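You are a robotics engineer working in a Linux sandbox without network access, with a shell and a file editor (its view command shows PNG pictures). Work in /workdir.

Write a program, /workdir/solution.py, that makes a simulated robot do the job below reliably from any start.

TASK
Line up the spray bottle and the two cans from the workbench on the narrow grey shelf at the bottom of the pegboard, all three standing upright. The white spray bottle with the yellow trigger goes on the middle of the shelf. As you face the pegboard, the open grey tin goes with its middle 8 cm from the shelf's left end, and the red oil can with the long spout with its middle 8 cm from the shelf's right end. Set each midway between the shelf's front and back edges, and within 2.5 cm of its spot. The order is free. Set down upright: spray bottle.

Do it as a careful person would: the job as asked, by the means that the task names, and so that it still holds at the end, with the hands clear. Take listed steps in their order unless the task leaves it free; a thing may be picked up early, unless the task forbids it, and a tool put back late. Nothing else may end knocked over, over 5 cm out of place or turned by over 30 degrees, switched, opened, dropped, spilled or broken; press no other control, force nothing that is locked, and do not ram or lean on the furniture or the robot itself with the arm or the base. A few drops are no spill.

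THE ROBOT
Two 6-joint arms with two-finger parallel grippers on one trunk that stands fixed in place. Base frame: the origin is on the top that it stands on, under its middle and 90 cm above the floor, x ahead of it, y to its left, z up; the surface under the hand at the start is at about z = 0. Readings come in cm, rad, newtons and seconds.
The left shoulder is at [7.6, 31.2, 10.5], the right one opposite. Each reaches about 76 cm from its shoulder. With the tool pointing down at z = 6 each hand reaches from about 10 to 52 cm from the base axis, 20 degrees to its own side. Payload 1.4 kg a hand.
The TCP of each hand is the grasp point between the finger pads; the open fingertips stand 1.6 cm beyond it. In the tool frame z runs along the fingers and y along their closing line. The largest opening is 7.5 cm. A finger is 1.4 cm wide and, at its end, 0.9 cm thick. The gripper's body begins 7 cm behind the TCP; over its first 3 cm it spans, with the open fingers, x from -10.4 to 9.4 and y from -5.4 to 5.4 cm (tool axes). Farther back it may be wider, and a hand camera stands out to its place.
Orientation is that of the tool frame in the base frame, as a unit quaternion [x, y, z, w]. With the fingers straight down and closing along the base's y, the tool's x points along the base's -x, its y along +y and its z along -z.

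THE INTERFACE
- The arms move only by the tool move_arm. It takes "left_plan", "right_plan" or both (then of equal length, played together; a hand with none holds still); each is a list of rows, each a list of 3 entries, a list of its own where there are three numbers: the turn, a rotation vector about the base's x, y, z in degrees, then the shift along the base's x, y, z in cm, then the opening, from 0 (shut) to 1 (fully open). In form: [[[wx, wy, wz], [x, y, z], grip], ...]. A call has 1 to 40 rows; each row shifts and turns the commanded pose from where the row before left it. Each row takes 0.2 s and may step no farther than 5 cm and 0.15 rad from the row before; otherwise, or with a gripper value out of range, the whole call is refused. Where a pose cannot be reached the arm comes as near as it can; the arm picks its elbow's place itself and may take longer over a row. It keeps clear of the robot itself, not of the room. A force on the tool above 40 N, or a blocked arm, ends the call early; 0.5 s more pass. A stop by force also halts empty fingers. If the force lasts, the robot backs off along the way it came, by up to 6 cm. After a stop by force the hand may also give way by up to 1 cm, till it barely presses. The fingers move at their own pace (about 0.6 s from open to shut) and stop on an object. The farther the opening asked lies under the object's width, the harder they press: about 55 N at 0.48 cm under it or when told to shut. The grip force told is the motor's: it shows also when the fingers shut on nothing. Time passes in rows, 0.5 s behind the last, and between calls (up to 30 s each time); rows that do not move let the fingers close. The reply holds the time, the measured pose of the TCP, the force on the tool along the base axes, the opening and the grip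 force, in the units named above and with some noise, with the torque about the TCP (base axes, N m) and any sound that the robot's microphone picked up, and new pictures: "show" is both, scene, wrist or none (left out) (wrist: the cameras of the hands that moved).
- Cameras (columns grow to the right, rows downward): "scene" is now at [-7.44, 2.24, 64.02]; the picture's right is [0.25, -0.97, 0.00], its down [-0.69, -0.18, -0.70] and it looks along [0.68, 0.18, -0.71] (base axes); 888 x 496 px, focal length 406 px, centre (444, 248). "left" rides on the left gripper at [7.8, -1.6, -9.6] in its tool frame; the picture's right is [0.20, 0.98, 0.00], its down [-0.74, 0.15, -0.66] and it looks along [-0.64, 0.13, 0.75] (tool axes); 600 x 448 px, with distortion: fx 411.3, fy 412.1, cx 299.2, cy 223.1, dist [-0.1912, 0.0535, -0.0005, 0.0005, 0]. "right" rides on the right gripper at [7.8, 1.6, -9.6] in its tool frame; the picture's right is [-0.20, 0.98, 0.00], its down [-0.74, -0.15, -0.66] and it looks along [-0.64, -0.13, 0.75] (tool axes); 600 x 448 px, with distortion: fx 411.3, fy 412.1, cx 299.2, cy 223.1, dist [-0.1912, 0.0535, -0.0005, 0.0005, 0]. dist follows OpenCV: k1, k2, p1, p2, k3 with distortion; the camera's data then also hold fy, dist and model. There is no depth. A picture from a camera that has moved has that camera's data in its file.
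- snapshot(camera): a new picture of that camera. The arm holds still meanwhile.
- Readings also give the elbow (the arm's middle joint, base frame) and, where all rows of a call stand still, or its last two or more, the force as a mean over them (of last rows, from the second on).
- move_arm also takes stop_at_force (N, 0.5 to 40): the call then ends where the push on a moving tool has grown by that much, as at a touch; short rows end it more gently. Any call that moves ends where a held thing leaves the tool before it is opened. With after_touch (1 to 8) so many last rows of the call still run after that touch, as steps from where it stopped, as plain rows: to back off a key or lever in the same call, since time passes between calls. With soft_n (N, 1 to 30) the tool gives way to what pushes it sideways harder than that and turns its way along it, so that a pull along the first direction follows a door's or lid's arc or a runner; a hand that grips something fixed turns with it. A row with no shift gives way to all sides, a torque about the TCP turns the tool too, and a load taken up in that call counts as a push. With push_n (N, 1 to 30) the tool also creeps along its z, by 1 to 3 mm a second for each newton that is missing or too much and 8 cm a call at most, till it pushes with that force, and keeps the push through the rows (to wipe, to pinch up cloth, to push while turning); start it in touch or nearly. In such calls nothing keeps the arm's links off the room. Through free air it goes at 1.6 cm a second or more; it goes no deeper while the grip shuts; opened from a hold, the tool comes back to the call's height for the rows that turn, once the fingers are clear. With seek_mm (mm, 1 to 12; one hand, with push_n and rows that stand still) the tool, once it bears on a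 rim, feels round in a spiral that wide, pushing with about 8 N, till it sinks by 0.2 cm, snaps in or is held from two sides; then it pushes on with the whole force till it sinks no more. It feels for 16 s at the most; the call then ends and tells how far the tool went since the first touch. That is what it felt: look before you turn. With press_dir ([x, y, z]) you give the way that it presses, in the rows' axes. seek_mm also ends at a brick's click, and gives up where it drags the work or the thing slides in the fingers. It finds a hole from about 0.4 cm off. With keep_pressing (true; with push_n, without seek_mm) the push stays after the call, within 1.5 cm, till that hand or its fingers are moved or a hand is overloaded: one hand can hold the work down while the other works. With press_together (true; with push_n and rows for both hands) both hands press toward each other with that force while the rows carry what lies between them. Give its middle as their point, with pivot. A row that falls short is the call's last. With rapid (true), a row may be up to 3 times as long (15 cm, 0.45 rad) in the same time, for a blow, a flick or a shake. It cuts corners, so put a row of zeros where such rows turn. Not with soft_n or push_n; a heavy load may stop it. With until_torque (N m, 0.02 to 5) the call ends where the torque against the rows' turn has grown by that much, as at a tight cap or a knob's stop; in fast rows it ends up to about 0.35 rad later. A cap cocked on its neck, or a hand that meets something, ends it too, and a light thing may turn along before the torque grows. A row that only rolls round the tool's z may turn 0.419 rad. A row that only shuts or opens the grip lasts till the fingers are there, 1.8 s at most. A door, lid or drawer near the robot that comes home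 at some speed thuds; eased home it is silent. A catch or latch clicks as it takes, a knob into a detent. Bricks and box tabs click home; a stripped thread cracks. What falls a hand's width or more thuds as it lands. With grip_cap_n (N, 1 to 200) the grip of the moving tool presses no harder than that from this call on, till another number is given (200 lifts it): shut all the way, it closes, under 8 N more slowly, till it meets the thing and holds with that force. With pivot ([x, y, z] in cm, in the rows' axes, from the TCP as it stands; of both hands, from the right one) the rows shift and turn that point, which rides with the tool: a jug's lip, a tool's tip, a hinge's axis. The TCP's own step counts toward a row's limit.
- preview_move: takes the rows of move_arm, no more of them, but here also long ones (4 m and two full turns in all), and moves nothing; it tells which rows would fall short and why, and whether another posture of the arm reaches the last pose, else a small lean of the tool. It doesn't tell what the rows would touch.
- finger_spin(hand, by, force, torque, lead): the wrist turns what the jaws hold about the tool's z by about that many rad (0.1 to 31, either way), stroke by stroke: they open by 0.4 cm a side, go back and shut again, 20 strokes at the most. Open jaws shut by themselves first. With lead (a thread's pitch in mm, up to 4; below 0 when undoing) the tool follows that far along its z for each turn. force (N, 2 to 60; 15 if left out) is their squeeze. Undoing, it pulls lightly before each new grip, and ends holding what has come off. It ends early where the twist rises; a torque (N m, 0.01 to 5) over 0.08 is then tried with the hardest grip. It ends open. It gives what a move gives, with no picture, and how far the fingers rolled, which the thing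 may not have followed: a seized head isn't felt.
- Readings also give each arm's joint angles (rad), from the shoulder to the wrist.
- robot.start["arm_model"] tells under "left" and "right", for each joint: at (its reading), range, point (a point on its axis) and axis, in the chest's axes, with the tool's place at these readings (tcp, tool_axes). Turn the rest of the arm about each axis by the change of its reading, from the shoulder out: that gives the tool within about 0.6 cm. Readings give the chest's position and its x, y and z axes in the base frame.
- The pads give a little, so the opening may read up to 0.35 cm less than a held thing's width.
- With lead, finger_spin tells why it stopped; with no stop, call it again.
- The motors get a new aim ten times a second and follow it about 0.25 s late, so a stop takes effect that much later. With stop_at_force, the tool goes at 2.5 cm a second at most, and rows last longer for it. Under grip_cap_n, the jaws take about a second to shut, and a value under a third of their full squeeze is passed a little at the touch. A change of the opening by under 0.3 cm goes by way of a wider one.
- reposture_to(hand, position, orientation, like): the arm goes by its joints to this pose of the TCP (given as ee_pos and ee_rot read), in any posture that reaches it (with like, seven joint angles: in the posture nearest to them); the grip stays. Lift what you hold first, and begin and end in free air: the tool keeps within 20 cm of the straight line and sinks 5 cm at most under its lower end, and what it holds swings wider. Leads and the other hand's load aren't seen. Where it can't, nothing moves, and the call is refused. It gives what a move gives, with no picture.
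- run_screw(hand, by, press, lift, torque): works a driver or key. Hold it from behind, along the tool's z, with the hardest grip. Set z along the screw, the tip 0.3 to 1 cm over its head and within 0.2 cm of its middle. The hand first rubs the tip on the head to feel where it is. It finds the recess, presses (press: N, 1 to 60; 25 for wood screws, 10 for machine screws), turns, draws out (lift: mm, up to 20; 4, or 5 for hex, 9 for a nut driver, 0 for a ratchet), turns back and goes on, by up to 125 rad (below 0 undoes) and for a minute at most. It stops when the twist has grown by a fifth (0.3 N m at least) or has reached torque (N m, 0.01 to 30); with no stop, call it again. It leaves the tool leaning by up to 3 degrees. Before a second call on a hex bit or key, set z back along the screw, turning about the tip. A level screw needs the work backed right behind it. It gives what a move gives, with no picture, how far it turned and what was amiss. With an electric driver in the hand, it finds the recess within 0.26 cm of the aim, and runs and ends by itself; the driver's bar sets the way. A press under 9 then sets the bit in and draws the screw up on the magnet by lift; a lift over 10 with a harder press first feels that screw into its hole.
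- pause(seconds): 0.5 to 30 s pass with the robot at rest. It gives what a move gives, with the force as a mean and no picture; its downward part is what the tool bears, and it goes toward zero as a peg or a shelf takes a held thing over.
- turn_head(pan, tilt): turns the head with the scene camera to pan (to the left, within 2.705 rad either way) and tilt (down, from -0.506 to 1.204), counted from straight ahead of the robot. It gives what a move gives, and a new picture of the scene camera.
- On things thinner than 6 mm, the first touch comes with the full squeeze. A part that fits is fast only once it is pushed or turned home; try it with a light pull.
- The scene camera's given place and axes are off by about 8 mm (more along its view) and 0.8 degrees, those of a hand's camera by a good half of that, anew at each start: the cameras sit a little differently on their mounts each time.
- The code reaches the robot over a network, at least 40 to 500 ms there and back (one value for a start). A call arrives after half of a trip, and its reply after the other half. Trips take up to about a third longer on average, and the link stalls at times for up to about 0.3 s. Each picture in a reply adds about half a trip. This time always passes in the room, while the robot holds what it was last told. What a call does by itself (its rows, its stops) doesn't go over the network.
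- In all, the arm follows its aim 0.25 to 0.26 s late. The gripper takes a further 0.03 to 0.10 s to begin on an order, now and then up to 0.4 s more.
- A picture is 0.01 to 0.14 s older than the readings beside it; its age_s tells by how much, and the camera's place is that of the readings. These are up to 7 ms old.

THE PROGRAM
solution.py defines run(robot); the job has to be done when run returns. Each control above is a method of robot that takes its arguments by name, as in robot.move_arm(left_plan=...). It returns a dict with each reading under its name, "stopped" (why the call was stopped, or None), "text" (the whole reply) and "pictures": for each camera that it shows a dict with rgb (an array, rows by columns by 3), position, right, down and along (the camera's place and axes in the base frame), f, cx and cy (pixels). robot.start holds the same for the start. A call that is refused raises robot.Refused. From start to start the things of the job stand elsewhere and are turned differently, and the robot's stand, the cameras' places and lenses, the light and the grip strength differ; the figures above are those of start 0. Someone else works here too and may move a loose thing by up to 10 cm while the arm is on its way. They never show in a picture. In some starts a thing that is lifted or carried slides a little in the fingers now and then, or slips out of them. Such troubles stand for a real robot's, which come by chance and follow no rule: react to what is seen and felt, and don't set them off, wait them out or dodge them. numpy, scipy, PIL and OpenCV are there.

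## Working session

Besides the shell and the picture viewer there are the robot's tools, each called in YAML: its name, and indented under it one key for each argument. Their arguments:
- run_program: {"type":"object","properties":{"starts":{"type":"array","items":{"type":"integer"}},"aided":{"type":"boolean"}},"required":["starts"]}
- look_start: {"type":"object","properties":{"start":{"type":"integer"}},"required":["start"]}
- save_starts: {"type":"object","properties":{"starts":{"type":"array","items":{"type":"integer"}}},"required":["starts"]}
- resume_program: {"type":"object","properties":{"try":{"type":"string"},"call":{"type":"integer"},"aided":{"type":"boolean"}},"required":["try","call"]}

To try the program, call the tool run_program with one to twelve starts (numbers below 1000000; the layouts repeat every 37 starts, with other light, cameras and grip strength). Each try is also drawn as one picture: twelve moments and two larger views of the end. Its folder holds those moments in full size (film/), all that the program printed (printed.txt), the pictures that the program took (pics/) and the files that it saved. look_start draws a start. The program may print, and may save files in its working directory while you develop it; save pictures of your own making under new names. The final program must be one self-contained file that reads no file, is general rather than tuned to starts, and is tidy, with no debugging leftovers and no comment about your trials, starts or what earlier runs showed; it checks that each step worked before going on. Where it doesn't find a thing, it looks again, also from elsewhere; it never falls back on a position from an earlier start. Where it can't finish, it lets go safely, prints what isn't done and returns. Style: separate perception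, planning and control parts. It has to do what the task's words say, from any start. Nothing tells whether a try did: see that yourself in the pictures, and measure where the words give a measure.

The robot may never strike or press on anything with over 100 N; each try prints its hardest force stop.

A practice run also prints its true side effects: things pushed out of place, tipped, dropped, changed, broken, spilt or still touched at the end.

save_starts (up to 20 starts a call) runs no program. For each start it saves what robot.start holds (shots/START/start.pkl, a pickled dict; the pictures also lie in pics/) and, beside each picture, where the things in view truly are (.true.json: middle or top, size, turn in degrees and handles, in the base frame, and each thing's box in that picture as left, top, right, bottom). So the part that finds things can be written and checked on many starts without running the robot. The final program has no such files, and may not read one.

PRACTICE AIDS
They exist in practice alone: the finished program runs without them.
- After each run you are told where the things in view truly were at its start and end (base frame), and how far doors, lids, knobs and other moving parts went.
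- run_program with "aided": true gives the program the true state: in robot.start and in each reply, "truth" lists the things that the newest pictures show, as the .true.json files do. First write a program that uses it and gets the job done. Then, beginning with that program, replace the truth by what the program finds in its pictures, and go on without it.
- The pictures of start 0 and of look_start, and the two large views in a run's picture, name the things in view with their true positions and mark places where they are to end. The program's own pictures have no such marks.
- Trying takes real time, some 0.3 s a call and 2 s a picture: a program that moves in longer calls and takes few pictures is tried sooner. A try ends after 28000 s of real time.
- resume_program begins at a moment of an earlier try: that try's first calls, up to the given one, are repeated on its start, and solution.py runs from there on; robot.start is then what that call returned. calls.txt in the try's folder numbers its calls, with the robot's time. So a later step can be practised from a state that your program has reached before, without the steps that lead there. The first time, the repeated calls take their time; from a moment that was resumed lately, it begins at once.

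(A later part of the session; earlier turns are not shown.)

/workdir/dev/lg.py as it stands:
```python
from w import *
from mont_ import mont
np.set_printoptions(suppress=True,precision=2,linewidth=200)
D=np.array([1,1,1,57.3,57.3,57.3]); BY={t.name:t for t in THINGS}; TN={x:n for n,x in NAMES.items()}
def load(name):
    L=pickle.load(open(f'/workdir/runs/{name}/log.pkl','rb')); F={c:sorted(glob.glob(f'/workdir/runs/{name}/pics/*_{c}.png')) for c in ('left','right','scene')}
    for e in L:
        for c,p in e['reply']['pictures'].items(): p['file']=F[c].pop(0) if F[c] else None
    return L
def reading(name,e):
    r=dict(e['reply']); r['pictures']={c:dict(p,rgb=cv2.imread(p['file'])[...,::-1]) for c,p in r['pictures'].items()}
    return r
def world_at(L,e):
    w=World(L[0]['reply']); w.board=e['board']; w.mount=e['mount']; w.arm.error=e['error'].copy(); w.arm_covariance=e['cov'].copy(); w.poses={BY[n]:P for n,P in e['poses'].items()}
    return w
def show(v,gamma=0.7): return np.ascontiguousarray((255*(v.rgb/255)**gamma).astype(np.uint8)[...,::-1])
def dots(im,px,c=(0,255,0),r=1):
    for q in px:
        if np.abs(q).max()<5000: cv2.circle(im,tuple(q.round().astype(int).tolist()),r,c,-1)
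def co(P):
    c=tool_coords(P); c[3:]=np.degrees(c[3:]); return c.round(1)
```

```bash
cd /workdir; cat parts/30_plan.py
```

```text
# =============================================================================
# Planning
# =============================================================================

APPROACH = 6.0          # straight way of the hand to and from a thing
DRAG_HEIGHT = 0.3       # a thing that lies is lifted no more, so that the bench bears its foot
AMPLE = 4.5             # clearance beyond which more is worth nothing
JOINT_SLACK = 0.09
HEAD_SURCHARGE = 30
COST_LIMITS = 130, 170, 450     # what a way may cost, by the most moves that were thought of
LOOKOUTS = [(26, 45, 33, 8, 42), (22, 0, 45, 42, 0)]
METRIC = np.array([1, 1, 1, 18, 18, 18.0])          # cm of way that each tool coordinate is worth
JOINT_METRIC = np.array([35, 40, 35, 25, 22, 18.0])  # the same for each joint
ROUTE_STEP = 1.2

# A hold is a way to grip a thing: tool poses in the thing's frame with their costs, the width that
# is gripped, the hand's opening on the bench and on the shelf, and whether it is good for a high lift.
Hold = namedtuple("Hold", "thing grasps costs width wide narrow firm")
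Transfer = namedtuple("Transfer", "cost thing hold grasp target")


def under_pads(points):
    """Which points, given in the tool frame, lie between the fingers' inner faces."""
    x, z = points[..., 0], points[..., 2]
    return (z < 1.6) & (z > -6.2) & (x < 0.9) & (x > 0.8 * (z - 1.6) - 0.2)


def room_around(thing, tools, spheres):
    """Least gap between a thing and a set of the hand's spheres, at tool poses in the thing's frame."""
    return (thing.gap(apply(tools, spheres[:, :3])) - spheres[:, 3]).min(-1)


def sound_hold(thing, wide, narrow, widest, candidates, firm=True):
    """Of rows of cost and tool coordinates, those that fit round the thing and close on it evenly.

    Each is also tried with the hand rolled over, which serves for a thing that lies.
    """
    candidates = np.array(candidates)
    poses = np.concatenate([tool_pose(candidates[:, 1:]) @ turn(2, roll) for roll in (0, np.pi)])
    room = room_around(thing, poses, np.vstack([PALM, HAND_CAMERA]))
    fits = (room > 0.7) & (room_around(thing, poses, finger_spheres(wide)) > 0.35)
    kept = []
    for pose, cost in zip(poses[fits], (np.tile(candidates[:, 0], 2) + 6 * np.maximum(0, 2 - room))[fits]):
        points = apply(inverse(pose), thing.points)
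        across = points[under_pads(points) & (np.abs(points[:, 1]) < wide / 2), 1]
        if len(across) and np.ptp(across) < widest and abs(across.max() + across.min()) < 0.6:
            kept.append((pose, cost, np.ptp(across)))
    grasps, costs, widths = map(np.array, zip(*kept))
    return Hold(thing, grasps, costs, widths.max(), wide, narrow, firm)


def tin_holds():
    """The wall is pinched from above the rim, the deeper the better."""
    candidates = []
    for course, side, depth, pitch in itertools.product(
            deg(np.arange(0, 360, 15)), (-1, 1), (0.7, 1.2, 1.7), deg([27, 30, 33, 36, 39, 42, 45, 60])):
        # The pads cross the rim this far ahead of the TCP and behind it; the wall is held midway.
        ahead = 1.55 * np.cos(pitch) + 0.5 * np.sin(pitch)
        behind = (depth + 0.8 / np.cos(pitch)) / np.tan(pitch)
        place = apply(turn(2, course), np.array([(behind - ahead) / 2, 4.0 * side, TIN.height - depth]))[0]
        candidates.append([20 * max(0, deg(45) - pitch) + 7 * (1.7 - depth), *place, course, 0, pitch])
    return [sound_hold(TIN, 4.2, 3.2, 1.3, candidates)]


def bottle_holds():
    """The neck is held under the collar, which bars a slide, or else the head; the trigger stays free."""
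    def neck(cost, height, courses, pitches):
        return [[cost + 0.2 * abs(pitch + 10) + 10 * abs(np.sin(2 * course)), -0.7 * np.cos(course),
                 -0.7 * np.sin(course), height - 0.01 * pitch, course, 0, deg(pitch)]
                for course, pitch in itertools.product(deg(courses), pitches)]

    def head(*places):
        return [[HEAD_SURCHARGE + cost + 0.1 * abs(pitch - 15), x, 0, z, course, 0, deg(pitch)]
                for (cost, x, z), course, pitch in itertools.product(
                    places, (0, np.pi), (-10, 0, 10, 20, 30, 45, 60))]

    lengthwise = neck(0, 13.8, [-8, 0, 8, 160, 180, 200], (-20, -15, -10, -5, 0, 10))
    crosswise = neck(HEAD_SURCHARGE + 20, 14.3, [-120, -105, -90, -75, -60, 60, 75, 90, 105, 120, 180],
                     range(-30, 40, 10))
    return [sound_hold(BOTTLE, FULL_OPENING, 6.0, 3.0, lengthwise + head((0, -0.8, 21.0), (4, 0.4, 21.0))),
            sound_hold(BOTTLE, 4.4, 4.4, 3.4, crosswise, firm=False),
            sound_hold(BOTTLE, FULL_OPENING, 6.0, 3.0, head((6, -2.0, 20.9), (16, -3.2, 20.8)), firm=False)]


def oil_can_holds():
    """The straight part of the spout is pinched."""
    return [sound_hold(OIL_CAN, 6.5, 3.2, 0.9, [
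        [2 * (z - 9.5) + 0.1 * abs(pitch - 20), 0, 0, z, course, 0, deg(pitch)]
        for course, z, pitch in itertools.product(
            deg(np.arange(0, 360, 15)), (9.5, 10.5, 11.5), (10, 15, 20, 30, 45))])]


HOLDS = {TIN: tin_holds(), BOTTLE: bottle_holds(), OIL_CAN: oil_can_holds()}


def segment_distance(points, a, b):
    along, offset = (b - a)[..., None, :], points - a[..., None, :]
    share = np.clip(np.einsum("...k,...k", offset, along) / (along ** 2).sum(-1), 0, 1)
    offset = offset - share[..., None] * along
    return np.sqrt(np.einsum("...k,...k", offset, offset))


class Space:
    """The room that the arm has, with one thing left out as the one it handles.

    The hand keeps above the floor, which is the bench unless it is raised.
    """

    def __init__(self, world, opening, handled=None, floor=0.0):
        self.arm, self.opening, self.handled, self.floor = world.arm, opening, handled, floor
        self.to_board = inverse(world.board)
        self.things = [(thing, inverse(pose)) for thing, pose in world.poses.items()
                       if thing is not handled]
        idle = apply(self.to_board, world.idle_spheres[:, :3])
        radii = world.idle_spheres[:, 3:]
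        self.obstacles = np.vstack([FITTINGS, np.c_[(idle - radii).min(0), (idle + radii).max(0)].ravel()])
        self.solids = np.vstack([SUPPORTS, self.obstacles])

    def surroundings(self, centres, radii, boxes):
        gaps = box_distance(apply(self.to_board, centres), boxes, np.max(radii) + AMPLE + 1)
        gaps = np.minimum(gaps, segment_distance(centres, *HEAD_POST) - POST_RADIUS)
        for thing, frame in self.things:
            gaps = np.minimum(gaps, thing.gap(apply(frame, centres)))
        return (gaps - radii).min(-1)

    def own_body(self, centres, radii, upper_arm):
        foot = segment_distance(centres, self.arm.foot, self.arm.foot + self.arm.links[0, 2] * UP)
        upper = segment_distance(centres, upper_arm[:, 0], upper_arm[:, -2:].mean(1))
        return (np.minimum(foot - FOOT_RADIUS, upper - UPPER_ARM[:, 3].max()) - radii).min(-1)

    def clearance(self, tools, loads=None, resting=False):
        """Least gap at each tool pose, with the handled thing at the poses in loads."""
        joints, slack = self.arm.joints_for(tools)
        gaps = np.full(len(tools), -10.0)
        able = slack > -0.02
        if not able.any():
            return gaps
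        centres, radii = self.arm.spheres(joints[able], self.opening)
        upper_arm, hand = centres[:, :len(UPPER_ARM)], len(UPPER_ARM) + len(FOREARM) + len(WRIST)
        lowest = centres[..., 2] - radii
        least = [self.surroundings(centres, radii, self.solids),
                 self.own_body(centres[:, hand:], radii[hand:], upper_arm),
                 segment_distance(apply(tools[able], GUARDED), self.arm.foot,
                                  self.arm.foot + GUARD_HEIGHT * UP).min(-1) - GUARD_RADIUS,
                 1.5 * lowest.min(-1), 1.5 * (lowest[:, hand:].min(-1) - self.floor), 0.5 + 30 * slack[able]]
        if loads is not None:
            points = apply(loads[able], self.handled.outline)
            least += [self.surroundings(points, 0.1, self.obstacles if resting else self.solids),
                      self.own_body(points, 0.1, upper_arm)]
            least += [] if resting else [points[..., 2].min(-1)]
        gaps[able] = np.min(least, axis=0)
        return gaps

    def exposure(self, loads):
        """How far the handled thing is carried near the bench's end, beyond it, or over other things."""
        middles = apply(loads, self.handled.middle)[:, 0]
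        total = np.clip(apply(self.to_board, middles)[:, 1] - (BENCH_LEFT_END - 8), 0, 8)
        for _, frame in self.things:
            if not on_shelf(inverse(frame)):
                total += np.clip(10 - np.linalg.norm(apply(frame, middles)[:, :2], axis=1), 0, 5)
        return total


def opening_at(hold, rest):
    """How far the hand is open beside a thing; there is less room on the shelf."""
    return hold.narrow if on_shelf(rest) else hold.wide


def raised(world, rests):
    """Where a thing is carried just above its resting pose: over the lip, or low under the shelf."""
    cramped = (inverse(world.board) @ rests)[..., 0, 3] > -SHELF_DEPTH - 5
    lift = np.where(on_shelf(rests), LIP_TOP - SHELF_TOP + 2.2, np.where(cramped, 0.9, 2.5))
    return shift(np.where(standing(rests), lift, DRAG_HEIGHT)[..., None] * UP) @ rests


def hovering(world, rest):
    """Where a thing is aimed for the last time before it is lowered."""
    lift = LIP_TOP - SHELF_TOP + 0.7 if on_shelf(rest) else 0.9 if standing(rest) else DRAG_HEIGHT
    return shift(lift * UP) @ rest


def standing_off(world, rest):
    """Where the free carrying of a thing begins or ends; at the shelf that is in front of the lip."""
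    return shift(-SHELF_DEPTH * on_shelf(rest) * world.board[:3, 0]) @ raised(world, rest)


def crowding(gap):
    return (AMPLE / np.clip(gap, 0.1, AMPLE)) ** 2


def best_entries(space, rests, tools):
    """The poses from which the open hand best comes straight to the tool poses, and their costs."""
    entries = np.stack([tools @ shift(-APPROACH * UP), shift(0.8 * APPROACH * UP) @ tools])
    hand, costs = space.arm.hand_spheres(space.opening), []
    for entry, surcharge in zip(entries, (0, 6)):
        gap = space.clearance(entry)
        left = gap > 0.8
        way = inverse(rests[left]) @ np.linspace(tools[left], entry[left], 5)
        cost = np.where(left, 0.5 * crowding(gap) + surcharge, np.inf)
        cost[left] += 300 * np.maximum(0, 0.3 - room_around(space.handled, way, hand).min(0))
        costs.append(cost)
    return entries[np.argmin(costs, axis=0), np.arange(len(tools))], np.min(costs, axis=0)


def access_cost(world, hold, rests, grasps, there=False):
    """Cost of taking or leaving a thing at each resting pose with each grasp.

    The thing needs room of its own only if it is not there already.
    """
    thing = hold.thing
    space = Space(world, opening_at(hold, rests[0]), thing)
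    shape = len(rests), len(grasps)
    in_board = on_shelf(rests) & (not there) & (apply(space.to_board @ rests, thing.outline)[..., 0].max(-1) > 0.3)
    rests, grasps = np.repeat(rests, shape[1], axis=0), np.tile(grasps, (shape[0], 1, 1))
    tools, lifted = rests @ grasps, raised(world, rests)
    joints, slack = world.arm.joints_for(np.stack([tools, lifted @ grasps]))
    slack = slack.min(0)
    rolled_over = np.maximum(0, tools[:, 2, 0]) ** 2 + tools[:, 2, 1] ** 2
    cost = 30 * np.maximum(0, 0.2 - slack) + 5 * (joints[0, :, 4:] ** 2).sum(-1) + 100 * rolled_over
    gap = np.where(np.repeat(~in_board, shape[1]) & (slack > JOINT_SLACK), AMPLE, 0.0)
    left = gap > 0.8
    gap[left] = space.clearance(tools[left])
    left = gap > 0.8
    gap[left] = np.minimum(gap[left], space.clearance((lifted @ grasps)[left], None if there else lifted[left], True))
    left = gap > 0.8
    cost[left] += crowding(gap[left]) + best_entries(space, rests[left], tools[left])[1]
    return np.where(left, cost, np.inf).reshape(shape)


def shelf_spot(world, thing):
    return world.board @ shift([0.1 - SHELF_DEPTH / 2, thing.spot, SHELF_TOP])


def spot_under(pose):
    """The place on the shelf or the bench under a pose, as a choice of one spot."""
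    return surface_under(pose[None])


def bench_spots(world):
    """Places on the open bench, at a handy distance from the arm."""
    x, y = np.meshgrid(np.arange(-28, -13, 3.5), np.arange(-36, BENCH_LEFT_END - 6, 4))
    spots = surface_under(world.board @ shift(np.c_[x.ravel(), y.ravel(), 0 * x.ravel()]))
    out = distance(spots, shift(world.arm.foot))
    return spots[(out > 28) & (out < 46)]


def turned(spots, stance, step):
    """The stance at each of the spots, turned every way."""
    return (spots[:, None] @ turn(2, deg(np.arange(0, 360, step))) @ stance).reshape(-1, 4, 4)


class Targets:
    """Poses in which a thing may be left, each with the cost of the rest of its way."""

    def __init__(self, world, thing, poses, costs):
        best = np.argsort(costs)[:min(np.isfinite(costs).sum(), 300)]
        self.world, self.thing, self.poses, self.costs = world, thing, poses[best], costs[best]
        self.firm_only = on_shelf(poses[0])
        self.holds = [hold for hold in HOLDS[thing] if hold.firm or not self.firm_only]

    def leaving(self, hold, grasps):
        """For each grasp, the best target and its cost."""
        count = max(24, 12000 // len(grasps))
        costs = access_cost(self.world, hold, self.poses[:count], grasps) + self.costs[:count, None]
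        return self.poses[np.argmin(costs, axis=0)], costs.min(0)

    def best_transfer(self, pose):
        transfers = []
        for hold in self.holds:
            take = access_cost(self.world, hold, pose[None], hold.grasps, there=True)[0] + hold.costs
            usable = np.isfinite(take)
            if usable.any() and len(self.poses):
                targets, costs = self.leaving(hold, hold.grasps[usable])
                transfers += [Transfer(cost, self.thing, hold, grasp, target) for cost, grasp, target
                              in zip(take[usable] + costs, hold.grasps[usable], targets)]
        return min(transfers, key=lambda transfer: transfer.cost, default=None)

    def onward_costs(self, poses):
        """The cost of the way from each of the poses to the best target."""
        totals = [np.full(len(poses), np.inf)]
        for hold in self.holds if len(self.poses) else []:
            leave = self.leaving(hold, hold.grasps)[1] + hold.costs
            best = np.argsort(leave)[:40]
            totals.append((access_cost(self.world, hold, poses, hold.grasps[best]) + leave[best]).min(1))
        return np.min(totals, axis=0)


def transfers(world, thing):
    """The best next move of a thing on its way to the shelf: straight there, then with ever more stopovers.

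    At a stopover it stands on the bench, or still lies there, but turned a handier way.
    """
    pose = world.poses[thing]
    goals = turned(shelf_spot(world, thing)[None], np.eye(4), 15)
    targets = Targets(world, thing, goals, np.zeros(len(goals)))
    yield targets.best_transfer(pose) if standing(pose) else None
    below = shift(apply(pose, thing.middle)[0] * [1, 1, 0])
    spots = bench_spots(world)
    spots = spots[np.argsort(distance(spots, below))[:24]]
    lying = thing.lying[np.argmax(thing.lying[:, 2, :3] @ pose[2, :3])]
    for stance in (np.eye(4), np.eye(4) if standing(pose) else lying):
        stops = turned(spots, stance, 30)
        costs = targets.onward_costs(stops) + 0.3 * distance(stops, pose) + 3 * Space(world, 0, thing).exposure(stops)
        targets = Targets(world, thing, stops, costs)
        yield targets.best_transfer(pose)


def choose_transfer(world, things):
    """The best next move of any of the things; stopovers are thought of only where they are needed."""
    options = []
    for limit, *more in zip(COST_LIMITS, *(transfers(world, thing) for thing in things)):
        options += filter(None, more)
        if any(option.cost < limit for option in options):
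            return min(options, key=lambda option: option.cost)
    return None


def plan_rest(world, hold, grip, spots, stance, wanted):
    """How best to set down a thing at one of the spots, in a stance and with the tool near a wanted pose.

    The grip is the tool's pose in the thing's frame.  Where the wrist cannot
    hold the thing level, it comes down with a slight tilt.
    """
    tilts = deg(np.arange(-12, 13, 3))
    ahead = turn(2, -tool_coords(stance @ grip)[3]) @ shift(-stance[:3, 3]) @ stance
    rests = np.concatenate([turned(spots, tilted, 5) for tilted in hold.thing.lowered(turn(1, tilts) @ ahead)])
    tools = rests @ grip
    costs = (access_cost(world, hold, rests, grip[None])[:, 0] + 100 * np.abs(tilts).repeat(len(rests) // len(tilts))
             + 40 * np.abs(wrap(tool_coords(tools)[:, 3] - tool_coords(wanted)[3])) + distance(tools, wanted))
    return rests[np.argmin(costs)] if np.isfinite(costs.min()) else None


def in_place(world, thing):
    if thing not in world.poses:
        return False
    pose = world.poses[thing]
    return distance(pose, shelf_spot(world, thing)) < 1.7 and lean(pose) < deg(5)


def look_poses(world):
    """Poses beside the things, from which the hand camera sees the board's lower left corner."""
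    corner = apply(world.board, on_board(hole_place(HOLE_COLUMNS, 0)))[0]
    coords = []
    for out, swing, z, squint, pitch in LOOKOUTS:
        place = world.arm.foot + [out * np.cos(deg(swing)), out * np.sin(deg(swing)), z]
        x, y, _ = corner - place
        coords.append([*place, np.arctan2(y, x) - deg(squint), 0, deg(pitch)])
    return tool_pose(coords)


def plan_rise(space, start, floor):
    """Tool poses on a way straight up till the hand is above a floor; None if it is barred."""
    across, hand = unit(np.cross(start[:3, 3] - space.arm.foot, UP)), space.arm.hand_spheres(space.opening)
    way = [start]
    while (apply(way[-1], hand[:, :3])[:, 2] - hand[:, 3]).min() < floor + 2:
        # The wrist tips no more than its limit asks for.
        steps = np.array([nudge(way[-1], np.r_[1.5 * UP, tip * across]) for tip in deg(np.arange(15))])
        way.append(steps[np.argmax(np.minimum(space.arm.joints_for(steps)[1], 0.1))])
    gaps = space.clearance(np.array(way))
    return way if gaps.min() > min(1.0, gaps[0] - 0.5) else None


def line(a, b):
    return np.linspace(a, b, int(np.linalg.norm(b - a) / ROUTE_STEP) + 2)


def cheapest_path(ends, samples, count, weights):
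    """The best way between two points by way of some of the samples.  An edge is checked once it is wanted."""
    weight = weights(samples)
    good = np.flatnonzero(np.isfinite(weight))[:count]
    nodes, weight = np.vstack([ends, samples[good]]), np.r_[weights(ends), weight[good]]
    length = np.linalg.norm(nodes[:, None] - nodes, axis=-1)
    near = length <= np.sort(length, axis=1)[:, min(24, len(nodes) - 1), None]
    near[0, 1] = True
    a, b = np.nonzero(np.triu(near | near.T, 1))
    cost = length[a, b] * np.minimum(weight[a], weight[b]) + 1.0
    edge = {pair: k for k, pair in enumerate(zip(a, b))}
    checked = set()
    for _ in range(150):
        total, previous = dijkstra(csr_matrix((cost, (a, b)), length.shape), False, 1, True)
        if not np.isfinite(total[0]):
            return None
        path = [0]
        while path[-1] != 1:
            path.append(previous[path[-1]])
        fresh = {edge[min(pair), max(pair)] for pair in zip(path, path[1:])} - checked
        if not fresh:
            return nodes[path]
        lines = [line(nodes[a[k]], nodes[b[k]]) for k in fresh]
        for k, values in zip(fresh, np.split(weights(np.vstack(lines)), np.cumsum(list(map(len, lines))))):
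            cost[k] = (length[a[k], b[k]] + 1e-6) * values.mean() + 1.0
        checked |= fresh
    return None


def find_path(ends, freedom, weights):
    """A way of little weight between two points, which strays from the line only in the free coordinates."""
    rng = np.random.default_rng(0)

    def scatter(path, count, spreads):
        share = np.clip(rng.uniform(-0.2, 1.2, count), 0, 1) * (len(path) - 1)
        base = np.stack([np.interp(share, np.arange(len(path)), column) for column in path.T], -1)
        return base + rng.choice(spreads, (count, 1)) * rng.normal(size=base.shape) * freedom

    if weights(np.linspace(*ends, 60)).mean() < 1.3:
        return ends
    for count in (250, 600):
        path = cheapest_path(ends, scatter(ends, 6 * count, (2.0, 5.0, 9.0, 14.0)), count, weights)
        if path is not None:
            smoother = cheapest_path(ends, np.vstack([path[1:-1], scatter(path, 150, (0.0, 1.0, 2.5))]), 80, weights)
            return path if smoother is None else smoother
    return None


def dragging(thing, tools, load):
    """The tool poses, lowered so that the load stays down on the bench for as long as it leans far."""
    lowest = apply(tools @ load, thing.points[::8])[..., 2].min(-1)
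    height = np.maximum(DRAG_HEIGHT, lowest * ramp(lean(tools @ load), deg(45), deg(20)))
    return shift((height - lowest)[:, None] * UP) @ tools


def plan_route(space, start, goal, load=None):
    """Tool poses on a roomy way between two poses; load is the held thing in the tool frame.

    The way is sought in tool coordinates, which keep a load level, and failing that in joint angles.
    """
    arm, ends = space.arm, np.stack([start, goal])
    drags = load is not None and not standing(start @ load)

    def gaps(tools):
        return space.clearance(tools, None if load is None else tools @ load, resting=drags)

    least = min(1.2, gaps(ends).min() - 0.3)

    def weights(tools):
        gap = gaps(tools)
        weight = crowding(np.maximum(gap, 1.0)) * (1 + 2 * np.maximum(0, 1 - gap))
        if load is not None:
            weight = weight + space.exposure(tools @ load)
        return np.where(gap > least, weight, np.inf)

    def by_way_of(coords, metric, freedom, poses_at):
        def tools(points):
            return dragging(space.handled, poses_at(points / metric), load) if drags else poses_at(points / metric)

        path = find_path(coords * metric, freedom, lambda points: weights(tools(points)))
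        return [] if path is None else list(tools(np.vstack([line(a, b)[1:] for a, b in zip(path, path[1:])])))

    return (by_way_of(tool_coords(ends), METRIC, [1, 1, 1, 1, 0, load is None or drags], tool_pose)
            or by_way_of(arm.joints_for(ends)[0], JOINT_METRIC, 1, lambda joints: arm.true_frames(joints)[-1]))
```

```bash
cd /workdir; cat parts/24_world.py; cat dev/spy.py; cat dev/sm.py; cat dev/ex.sh
```

```text
# ---- What is known of the scene ------------------------------------------------

# How far off the arm's foot and joints may be at first, and how much that changes on a long move.
ARM_DOUBT = np.r_[1.0, 1.0, 0.4, deg([1.5, 1.0, 1.0, 1.5, 2.0, 3.0])]
ARM_DRIFT = np.r_[0.1, 0.1, 0.1, deg([0.3, 0.4, 0.4, 0.7, 0.9, 1.3])]
MOUNT_DOUBT = np.r_[0.3, 0.3, 0.55, deg([0.45, 0.45, 0.5])]
HOLE_NOISE = np.r_[0.05, 0.05, 0.05, deg([0.1, 0.1, 0.1])]
FINGER_RAIL = [-9.0, 1.0, -5.8, 5.8, -8.0, -6.4]
SURE_FIT, GOOD_FIT, POOR_FIT = 0.72, 0.62, 0.45
PARTLY_SEEN, WELL_SEEN = 0.35, 0.55
SLIDES = ([0.5, 0.25, 0.5, 0.02, 0.05, 0.02], [1.5, 0.3, 1.5, 0.04, 0.2, 0.04])
BOARD_GUESS = shift([55.0, 30.0, 0.0])


def error_slopes(pose_of, error):
    """How a pose changes with each of the arm's errors."""
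    return np.array([difference(pose_of(error + 1e-4 * step), pose_of(error))
                     for step in np.eye(len(error))]).T / 1e-4


class World:
    """The poses of the board and the things, and the errors of the arm and its camera."""

    def __init__(self, start):
        self.arm, self.idle_arm = Arm(start, "left"), Arm(start, "right")
        self.idle_spheres = np.vstack([np.c_[piece] for piece in self.idle_arm.pieces(start)])
        self.board, self.poses = None, {}
        self.head_error = np.eye(4)
        self.mount = None
        self.arm_covariance, self.last_joints = np.diag(ARM_DOUBT ** 2), None
        self.whites = {}

    def tool(self, reading):
        return self.arm.true_pose(self.arm.read_pose(reading))

    def tool_doubt(self, reading):
        """How far off the tool's pose may be, as a shift and a turn in the base frame."""
        joints = self.arm.read_joints(reading)
        slopes = error_slopes(lambda error: self.arm.true_frames(joints, error)[-1], self.arm.error)
        return np.sqrt(np.diag(slopes @ self.arm_covariance @ slopes.T))

    def recount_holes(self):
        """Let the next picture of the hand camera decide anew which hole is which."""
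        self.arm_covariance[:3, :3] += np.diag(ARM_DOUBT[:3] ** 2)

    def gauge(self, name, view, leeway=0.0):
        white = board_white(view, inverse(self.board) @ view.pose)
        if white is None:
            white = self.whites.get(name, np.full(3, 1.2 * np.median(view.rgb)))
        self.whites[name] = white
        return Gauge(view, white, leeway)

    def head_gauge(self, reading):
        """The head camera's picture, lined up with the board; None while the board is not found."""
        picture = reading["pictures"]["scene"]
        told = camera_pose(picture)
        view = View(picture, told @ self.head_error)
        for centres, radii in self.arm.pieces(reading) + self.idle_arm.pieces(reading):
            view.hide(centres, radii + 0.5)
        if self.board is None:
            found = register(view, inverse(BOARD_GUESS) @ view.pose, (10, 1.5))
            if found is None:
                return None
            board = told @ inverse(found[0])
            ground = apply(board, found[0][:3, 3] * [1, 1, 0] + [35, 10, 0])[0]
            self.board = turn(2, heading(board))
            self.board[:2, 3] = (ground - apply(self.board, found[0][:3, 3] + [35, 10, 0])[0])[:2]
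        else:
            found = register(view, inverse(self.board) @ view.pose, (0.6, 0.6))
        if found is not None and found[2] >= 60:
            view.pose = self.board @ found[0]
            self.head_error = inverse(told) @ view.pose
        return self.gauge("scene", view)

    def calibrate_mount(self, reading):
        """Find how the hand camera sits on the gripper from the outline of the fingers."""
        picture = reading["pictures"][self.arm.side]
        told = inverse(self.arm.read_pose(reading)) @ camera_pose(picture)
        view = View(picture, told)
        view.hide(box_corners(FINGER_RAIL), 0.6)
        gauge = Gauge(view, np.percentile(view.rgb, 70, axis=(0, 1)))
        fit = fit_shape(finger_parts(reading[self.arm.side + "_grip_width"]), np.eye(4), [gauge],
                        MOUNT_DOUBT, told)
        self.mount = inverse(fit.pose) @ told
        return fit.quality

    def hand_gauge(self, reading):
        """The hand camera's picture; the holes in it correct the arm's error."""
        view = View(reading["pictures"][self.arm.side], self.mount)
        view.hide(box_corners(FINGER_RAIL), 0.15)
        for part in finger_parts(reading[self.arm.side + "_grip_width"]):
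            view.hide(part.rings.reshape(-1, 3), 0.12)
        joints = self.arm.solve(self.arm.read_pose(reading))[0]
        if self.last_joints is not None:
            moved = np.linalg.norm(joints - self.last_joints)
            self.arm_covariance += np.diag(ARM_DRIFT ** 2) * min(1.0, 0.15 + moved)
        self.last_joints = joints

        def camera(error):
            return inverse(self.board) @ self.arm.true_frames(joints, error)[-1] @ self.mount

        expected = camera(self.arm.error)
        slopes = error_slopes(camera, self.arm.error)
        spread = slopes @ self.arm_covariance @ slopes.T
        found = register(view, expected, np.sqrt(np.diag(spread)[1:3]) + 0.2)
        self.holes = 0
        if found is not None and found[2] >= 30:
            self.holes = found[2]
            noise = np.linalg.inv(found[1]) + np.diag(HOLE_NOISE ** 2)
            gain = self.arm_covariance @ slopes.T @ np.linalg.inv(spread + noise)
            before = self.arm.error
            for _ in range(3):
                miss = difference(found[0], camera(self.arm.error))
                self.arm.error = before + gain @ (miss + slopes @ (self.arm.error - before))
            self.arm_covariance -= gain @ slopes @ self.arm_covariance
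        view.pose = self.board @ camera(self.arm.error)
        return self.gauge(self.arm.side, view, leeway=0.5)

    def screens(self, thing, pose, eye):
        """Hulls of the other things and of the shelf's parts that may stand before a thing."""
        middle = apply(pose, thing.middle)[0]
        hulls = [apply(place, part.rings.reshape(-1, 3))
                 for other, place in self.poses.items() for part in other.parts
                 if other is not thing and np.linalg.norm((place[:3, 3] - eye)[:2]) < np.linalg.norm((middle - eye)[:2])]
        depth, _, height = apply(inverse(self.board), middle)[0]
        plate, lip = (apply(self.board, box_corners(box)) for box in SHELF)
        if (height > SHELF_TOP) != (eye[2] > SHELF_TOP):
            hulls += [plate, lip]
        elif depth > -SHELF_DEPTH:
            hulls.append(lip)
        return hulls

    def gauges_for(self, thing, pose, gauges):
        return [gauge.without(self.screens(thing, pose, gauge.view.pose[:3, 3])) for gauge in gauges]

    def settled(self, thing, pose):
        """The pose in which a thing rests, standing or lying, if it is near a given one."""
        if standing(pose):
            return stood_up(pose)
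        points = apply(pose, thing.points)
        beyond = apply(inverse(self.board), points)[:, 1] > BENCH_LEFT_END
        return shift(-points[beyond == beyond.min(), 2].min() * UP) @ pose

    def fit_resting(self, thing, guess, gauges, doubt):
        """Fit a thing that rests near a guess.  On the shelf it may lean on the lip."""
        guess = anchor = self.settled(thing, guess)
        spread = [doubt, doubt, 0, 0, 0, 0.3 * doubt * (thing is not TIN)]
        if not standing(guess):
            anchor = shift(apply(guess, thing.middle)[0]) @ turn(2, heading(guess @ turn(1, -np.pi / 2)))
            spread = [doubt, doubt, 0.3, 0.25 * doubt * (thing is not TIN), 0.06, 0.12 * doubt]
        elif on_shelf(guess):
            depth = (inverse(self.board) @ guess)[0, 3]
            guess = anchor = shift((-SHELF_DEPTH / 2 - depth) * self.board[:3, 0]) @ guess
            spread[2:5] = 0.15, 0.05, 0.05
        return fit_shape(thing.parts, guess, self.gauges_for(thing, guess, gauges), spread, anchor)

    def bench_places(self, spacing):
        x, y = np.mgrid[-56:-1:spacing, -50:BENCH_LEFT_END + 3:spacing].reshape(2, -1)
        places = apply(self.board, np.c_[x, y, 0 * x])
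        return places[(np.linalg.norm(places - self.arm.foot, axis=1) > 2 * FOOT_RADIUS) & (places[:, 0] > 3)]

    def search_standing(self, thing, gauges, near=None):
        """The best fit of a thing that stands on the bench or on the shelf, anywhere or near a pose."""
        along = np.arange(2 - SHELF_LENGTH / 2, SHELF_LENGTH / 2 - 1)
        shelf = apply(self.board, np.c_[0 * along - SHELF_DEPTH / 2, along, 0 * along + SHELF_TOP])
        stances = turn(2, deg(np.arange(0, 360, 45 if thing is BOTTLE else 360)))
        fits = [NO_FIT]
        for places, count in ((self.bench_places(1.0), 3), (shelf, 1)):
            if near is not None:
                places = places[np.linalg.norm(places - near[:3, 3], axis=1) < 12]
            fits += [self.fit_resting(thing, guess, gauges, 0.7) for gauge in gauges if len(places)
                     for guess in likely_places(thing.parts, stances, places, gauge, count)]
        best = max(fits, key=worth)
        if thing is TIN or best.quality < POOR_FIT:
            return best
        turned = best_turn(thing.parts[2:], best.pose, self.gauges_for(thing, best.pose, gauges))
        return self.fit_resting(thing, turned, gauges, 0.3)

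    def search_lying(self, thing, gauges):
        """The best fit of a thing that has fallen over on the bench."""
        stances = (turn(2, deg(np.arange(0, 360, 10)))[:, None] @ thing.lying).reshape(-1, 4, 4)
        fits = [self.fit_resting(thing, guess, gauges, 0.9) for gauge in gauges
                for guess in likely_places(thing.parts, stances, self.bench_places(1.5), gauge, 6, blur=5)]
        return self.fit_resting(thing, max(fits, key=worth).pose, gauges, 0.5)

    def fits(self, thing, gauges, thorough):
        """Fits of a thing by ever wider searches: near where it was, anywhere, and fallen over."""
        if thing in self.poses:
            yield self.search_standing(thing, gauges, self.poses[thing])
        if thorough:
            yield self.search_standing(thing, gauges)
            yield self.search_lying(thing, gauges)

    def search(self, thing, gauges, thorough):
        best = NO_FIT
        for fit in self.fits(thing, gauges, thorough):
            best = max(best, fit, key=worth)
            if best.quality > SURE_FIT and best.seen > WELL_SEEN:
                break
        return best

    def update(self, gauges, things, thorough=False):
        """Confirm, correct or look for each of the things.  Gives those that were not seen."""
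        unseen = []
        for thing in things:
            fit = self.fit_resting(thing, self.poses[thing], gauges, 0.4) if thing in self.poses else NO_FIT
            if fit.seen < PARTLY_SEEN or fit.quality < GOOD_FIT:
                gone = fit.seen > PARTLY_SEEN and fit.quality < POOR_FIT
                fit = self.search(thing, gauges, thorough)
                if fit.seen < WELL_SEEN or fit.quality < GOOD_FIT:
                    unseen.append(thing)
                    if gone:
                        del self.poses[thing]
                    continue
            self.poses[thing] = fit.pose
        return unseen

    def let_fall(self, thing):
        """Until it is seen again, a thing that left the fingers is taken to rest right below."""
        pose = self.poses[thing]
        over_shelf = (inverse(self.board) @ pose)[0, 3] > -SHELF_DEPTH
        self.poses[thing] = self.settled(thing, pose if over_shelf else shift(-pose[2, 3] * UP) @ pose)

    def sight(self, thing, guess, gauge, reading):
        """Fit a resting thing as the hand camera sees it, which takes up the tool's error too."""
        doubt = [0.4, 0.4, 0.1, 0.003, 0.003, 0.02] if standing(guess) else [0.6, 0.6, 0.3, 0.04, 0.04, 0.04]
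        spread = np.hypot(self.tool_doubt(reading), doubt)
        anchor = shift(self.tool(reading)[:3, 3])
        return fit_shape(thing.parts, guess, self.gauges_for(thing, guess, [gauge]), spread, anchor)

    def sight_held(self, thing, grip, gauges, reading):
        """Fit a thing in the fingers; the grip counts as unchanged unless the hand's picture shows more."""
        tool = self.tool(reading)
        guess = tool @ inverse(grip)
        gauges = self.gauges_for(thing, guess, gauges)
        near, far = (fit_shape(thing.parts, guess, gauges, spread, tool) for spread in SLIDES)
        better = far.quality > 1.15 * near.quality and far.quality * far.seen > near.quality * near.seen
        fit = far if better and far.quality > GOOD_FIT and far.seen > 0.2 else near
        view, shape = gauges[0].view, outline(thing.parts, guess, gauges[0].view)
        before, after = view.project(apply(np.stack([guess, fit.pose]), shape.points))
        moved = np.abs(((after - before) * shape.normals).sum(-1))[gauges[0].shows(before)]
        return fit if moved.sum() >= 2.0 * len(moved) else fit._replace(pose=guess)


# ---- dev: logging
import pickle, time, sys, traceback
_NAMES={'nut tin':TIN,'degreaser spray bottle':BOTTLE,'oil can':OIL_CAN}
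_out=open('log.txt','w'); _log=[]; _S={'truth':{},'n':0,'job':None}
def _say(*a): print(*a,file=_out,flush=True)
def _co(P):
    c=tool_coords(P); c[3:]=np.degrees(c[3:]); return c.round(1)
def _where():
    f=sys._getframe(2); names=[]
    while f:
        if isinstance(f.f_locals.get('self'),Job): names.append(f.f_code.co_name+':%d'%f.f_lineno)
        f=f.f_back
    return '/'.join(n.split(':')[0] for n in names[::-1][1:])
def _note(r):
    for x in r.get('truth') or []: _S['truth'][x['name']]=dict(x,n=_S['n'])
class _Spy:
    def __init__(s,robot): s.r=robot; s.start=robot.start; s.Refused=robot.Refused; _note(robot.start); s.keep('start',{},robot.start,'')
    def keep(s,name,k,r,tag):
        j=_S['job']; slim={a:b for a,b in r.items() if a not in('pictures','text')}
        slim['pictures']={c:{a:b for a,b in p.items() if a!='rgb'} for c,p in r.get('pictures',{}).items()}
        st={} if j is None else dict(command=j.hand.command,lead=j.hand.lead,weight=j.hand.weight,opening=j.hand.opening,error=j.world.arm.error.copy(),mount=j.world.mount,board=j.world.board,grip=j.grip,thing=j.transfer and j.transfer.thing.name,grasp=j.transfer and j.transfer.grasp,poses={t.name:P for t,P in j.world.poses.items()},cov=j.world.arm_covariance.copy())
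        _log.append(dict(n=_S['n'],tag=tag,call=name,rows=len(k.get('left_plan',[])),reply=slim,truth=dict(_S['truth']),**st))
    def __getattr__(s,n):
        def f(**k):
            r=getattr(s.r,n)(**k); _S['n']+=1; _note(r); tag=_where(); s.keep(n,k,r,tag); j=_S['job']
            snd=[l for l in r['text'].split('\n') if 'sound' in l or 'heard' in l]
            P=j.world.tool(r)
            _say(_S['n'],'t%.0f'%r['t'],tag,'rows',len(k.get('left_plan',[])),k.get('show',''),_co(P),'w',r['left_grip_width'],'lead',np.degrees(j.hand.lead).round(1),'F',np.round(r['left_contact_force']),r['stopped'] or '',*snd)
            return r
        return f
def _vs(th,P):
    t=_S['truth'].get([n for n,x in _NAMES.items() if x is th][0]); sh=_S['truth'].get('pegboard shelf'); b=_S['job'].world.board
    if t is None: return ''
    c=apply(P,np.array([-.8*(th is BOTTLE),0,th.height/2]))[0]
    off=0 if sh is None else np.r_[b[:2,3]-np.array(sh['top'][:2])-[5,0],0]
    return 'err %s tilt %.1f/%d yaw %.0f true %s%s'%((c-off-t['centre']).round(2),np.degrees(lean(P)),t['tilt'],np.degrees(wrap(heading(P)-deg(t['yaw']))),t['centre'],'' if t['n']==_S['n'] else ' OLD')
def _wrap(cls,name,show):
    old=getattr(cls,name)
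    def new(self,*a,**k):
        t0=time.time(); r=old(self,*a,**k); s=show(self,a,r)
        if s: _say('     ',name,s,'%.1fs'%(time.time()-t0))
        return r
    setattr(cls,name,new)
_fit=lambda w,a,f:'%s q%.2f s%.2f %s'%(a[0].name[:3],f.quality,f.seen,_vs(a[0],f.pose))
_wrap(World,'sight',_fit); _wrap(World,'search',lambda w,a,f:_fit(w,a,f) if a[2] or f.quality>.6 and f.seen>.5 else '')
_wrap(World,'sight_held',lambda w,a,f:_fit(w,a,f)+' ng%d grip %s'%(len(a[2]),(difference(inverse(f.pose)@w.tool(a[3]),_S['job'].transfer.grasp)*[1,1,1,57.3,57.3,57.3]).round(1)))
_wrap(World,'fit_resting',lambda w,a,f:_fit(w,a,f) if a[3]==0.4 and (f.quality<0.7 or f.seen<.5) else '')
_wrap(World,'hand_gauge',lambda w,a,g:'holes %d doubt %s'%(w.holes,(w.tool_doubt(a[0])*[1,1,1,57.3,57.3,57.3]).round(1)))
_wrap(World,'calibrate_mount',lambda w,a,q:'q%.2f'%q)
_choose=choose_transfer
def choose_transfer(w,things):
    p=_choose(w,things)
    if p: _say('== transfer',p.thing.name,'cost %.0f'%p.cost,_co(w.poses[p.thing]@p.grasp),'->',_co(p.target@p.grasp))
    return p
_print=print
def print(*a,**k):
    _print(*a,**k)
    if not k: _say('!!',*a)
_init=Job.__init__
def _new_init(self,robot): _init(self,robot); _S['job']=self
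Job.__init__=_new_init
_run=run
def run(robot):
    np.set_printoptions(suppress=True,precision=2,linewidth=200)
    try: _run(_Spy(robot))
    except Exception: _say(traceback.format_exc()); raise
    finally: pickle.dump(_log,open('log.pkl','wb'))
"""compact summary of runs"""
import sys,re,glob
from lg import *
for d in sorted(glob.glob(f'/workdir/runs/{sys.argv[1]}_start*'),key=lambda d:int(d.split('start')[1])):
    name=d.split('/')[-1]; txt=open(d+'/log.txt').read(); L=load(name); T=L[-1]['truth']; out=[]
    if 'pegboard shelf' in T:
        sh=np.array(T['pegboard shelf']['top'])
        for th in THINGS:
            t=T[TN[th]]; out.append('%s %s%s'%(th.name[:3],(np.array(t['centre'])-sh-[0,th.spot,th.height/2]).round(1)+0,' TILT %d'%t['tilt'] if t['tilt']>1 else ''))
    print('#',name,'t%.0f'%L[-1]['reply']['t'],'n',len(L),*out)
    n=0; seq=[]
    for l in txt.split('\n'):
        m=re.match(r'(\d+) t',l)
        if m: n=int(m[1])
        if l.startswith('=='): 
            v=re.findall(r'\[(.*?)\]',l); a=v[0].split(); b=v[1].split(); seq.append('%d:%s z%.0f p%.0f%s'%(n,l[12:15],float(a[2]),float(a[5]),'' if float(b[2])>26 else ' STG'))
        if l.startswith('!!'): seq.append('[%d %s]'%(n,l[3:].replace('Looking again: the ','')[:42]))
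        if m and re.search('sound|heard',l): seq.append('<%d %s>'%(n,l[l.index('F ['):][14:60]))
        if 'Traceback' in l: seq.append(txt[-300:])
    print('   ',*seq)
#!/bin/sh
# ex.sh RUN FROM TO : compact excerpt
awk -v a=$2 -v b=$3 '/^[0-9]+ t/{n=$1} n>=a&&n<=b' /workdir/runs/$1/log.txt | grep -v "hand_gauge\|fit_resting\|search" | sed 's/survey/sv/;s/travel/tr/;s/deliver/dl/;s/lead \[[^]]*\]//;s/  */ /g;s/ [0-9.]*s$//;s/sight_held/H/' | awk '/rows 1 (both|wrist|scene)/{printf "%s ",$1; next} /rows 3 \[/&&!/stopped/{next} {print}' | cut -c1-150
```

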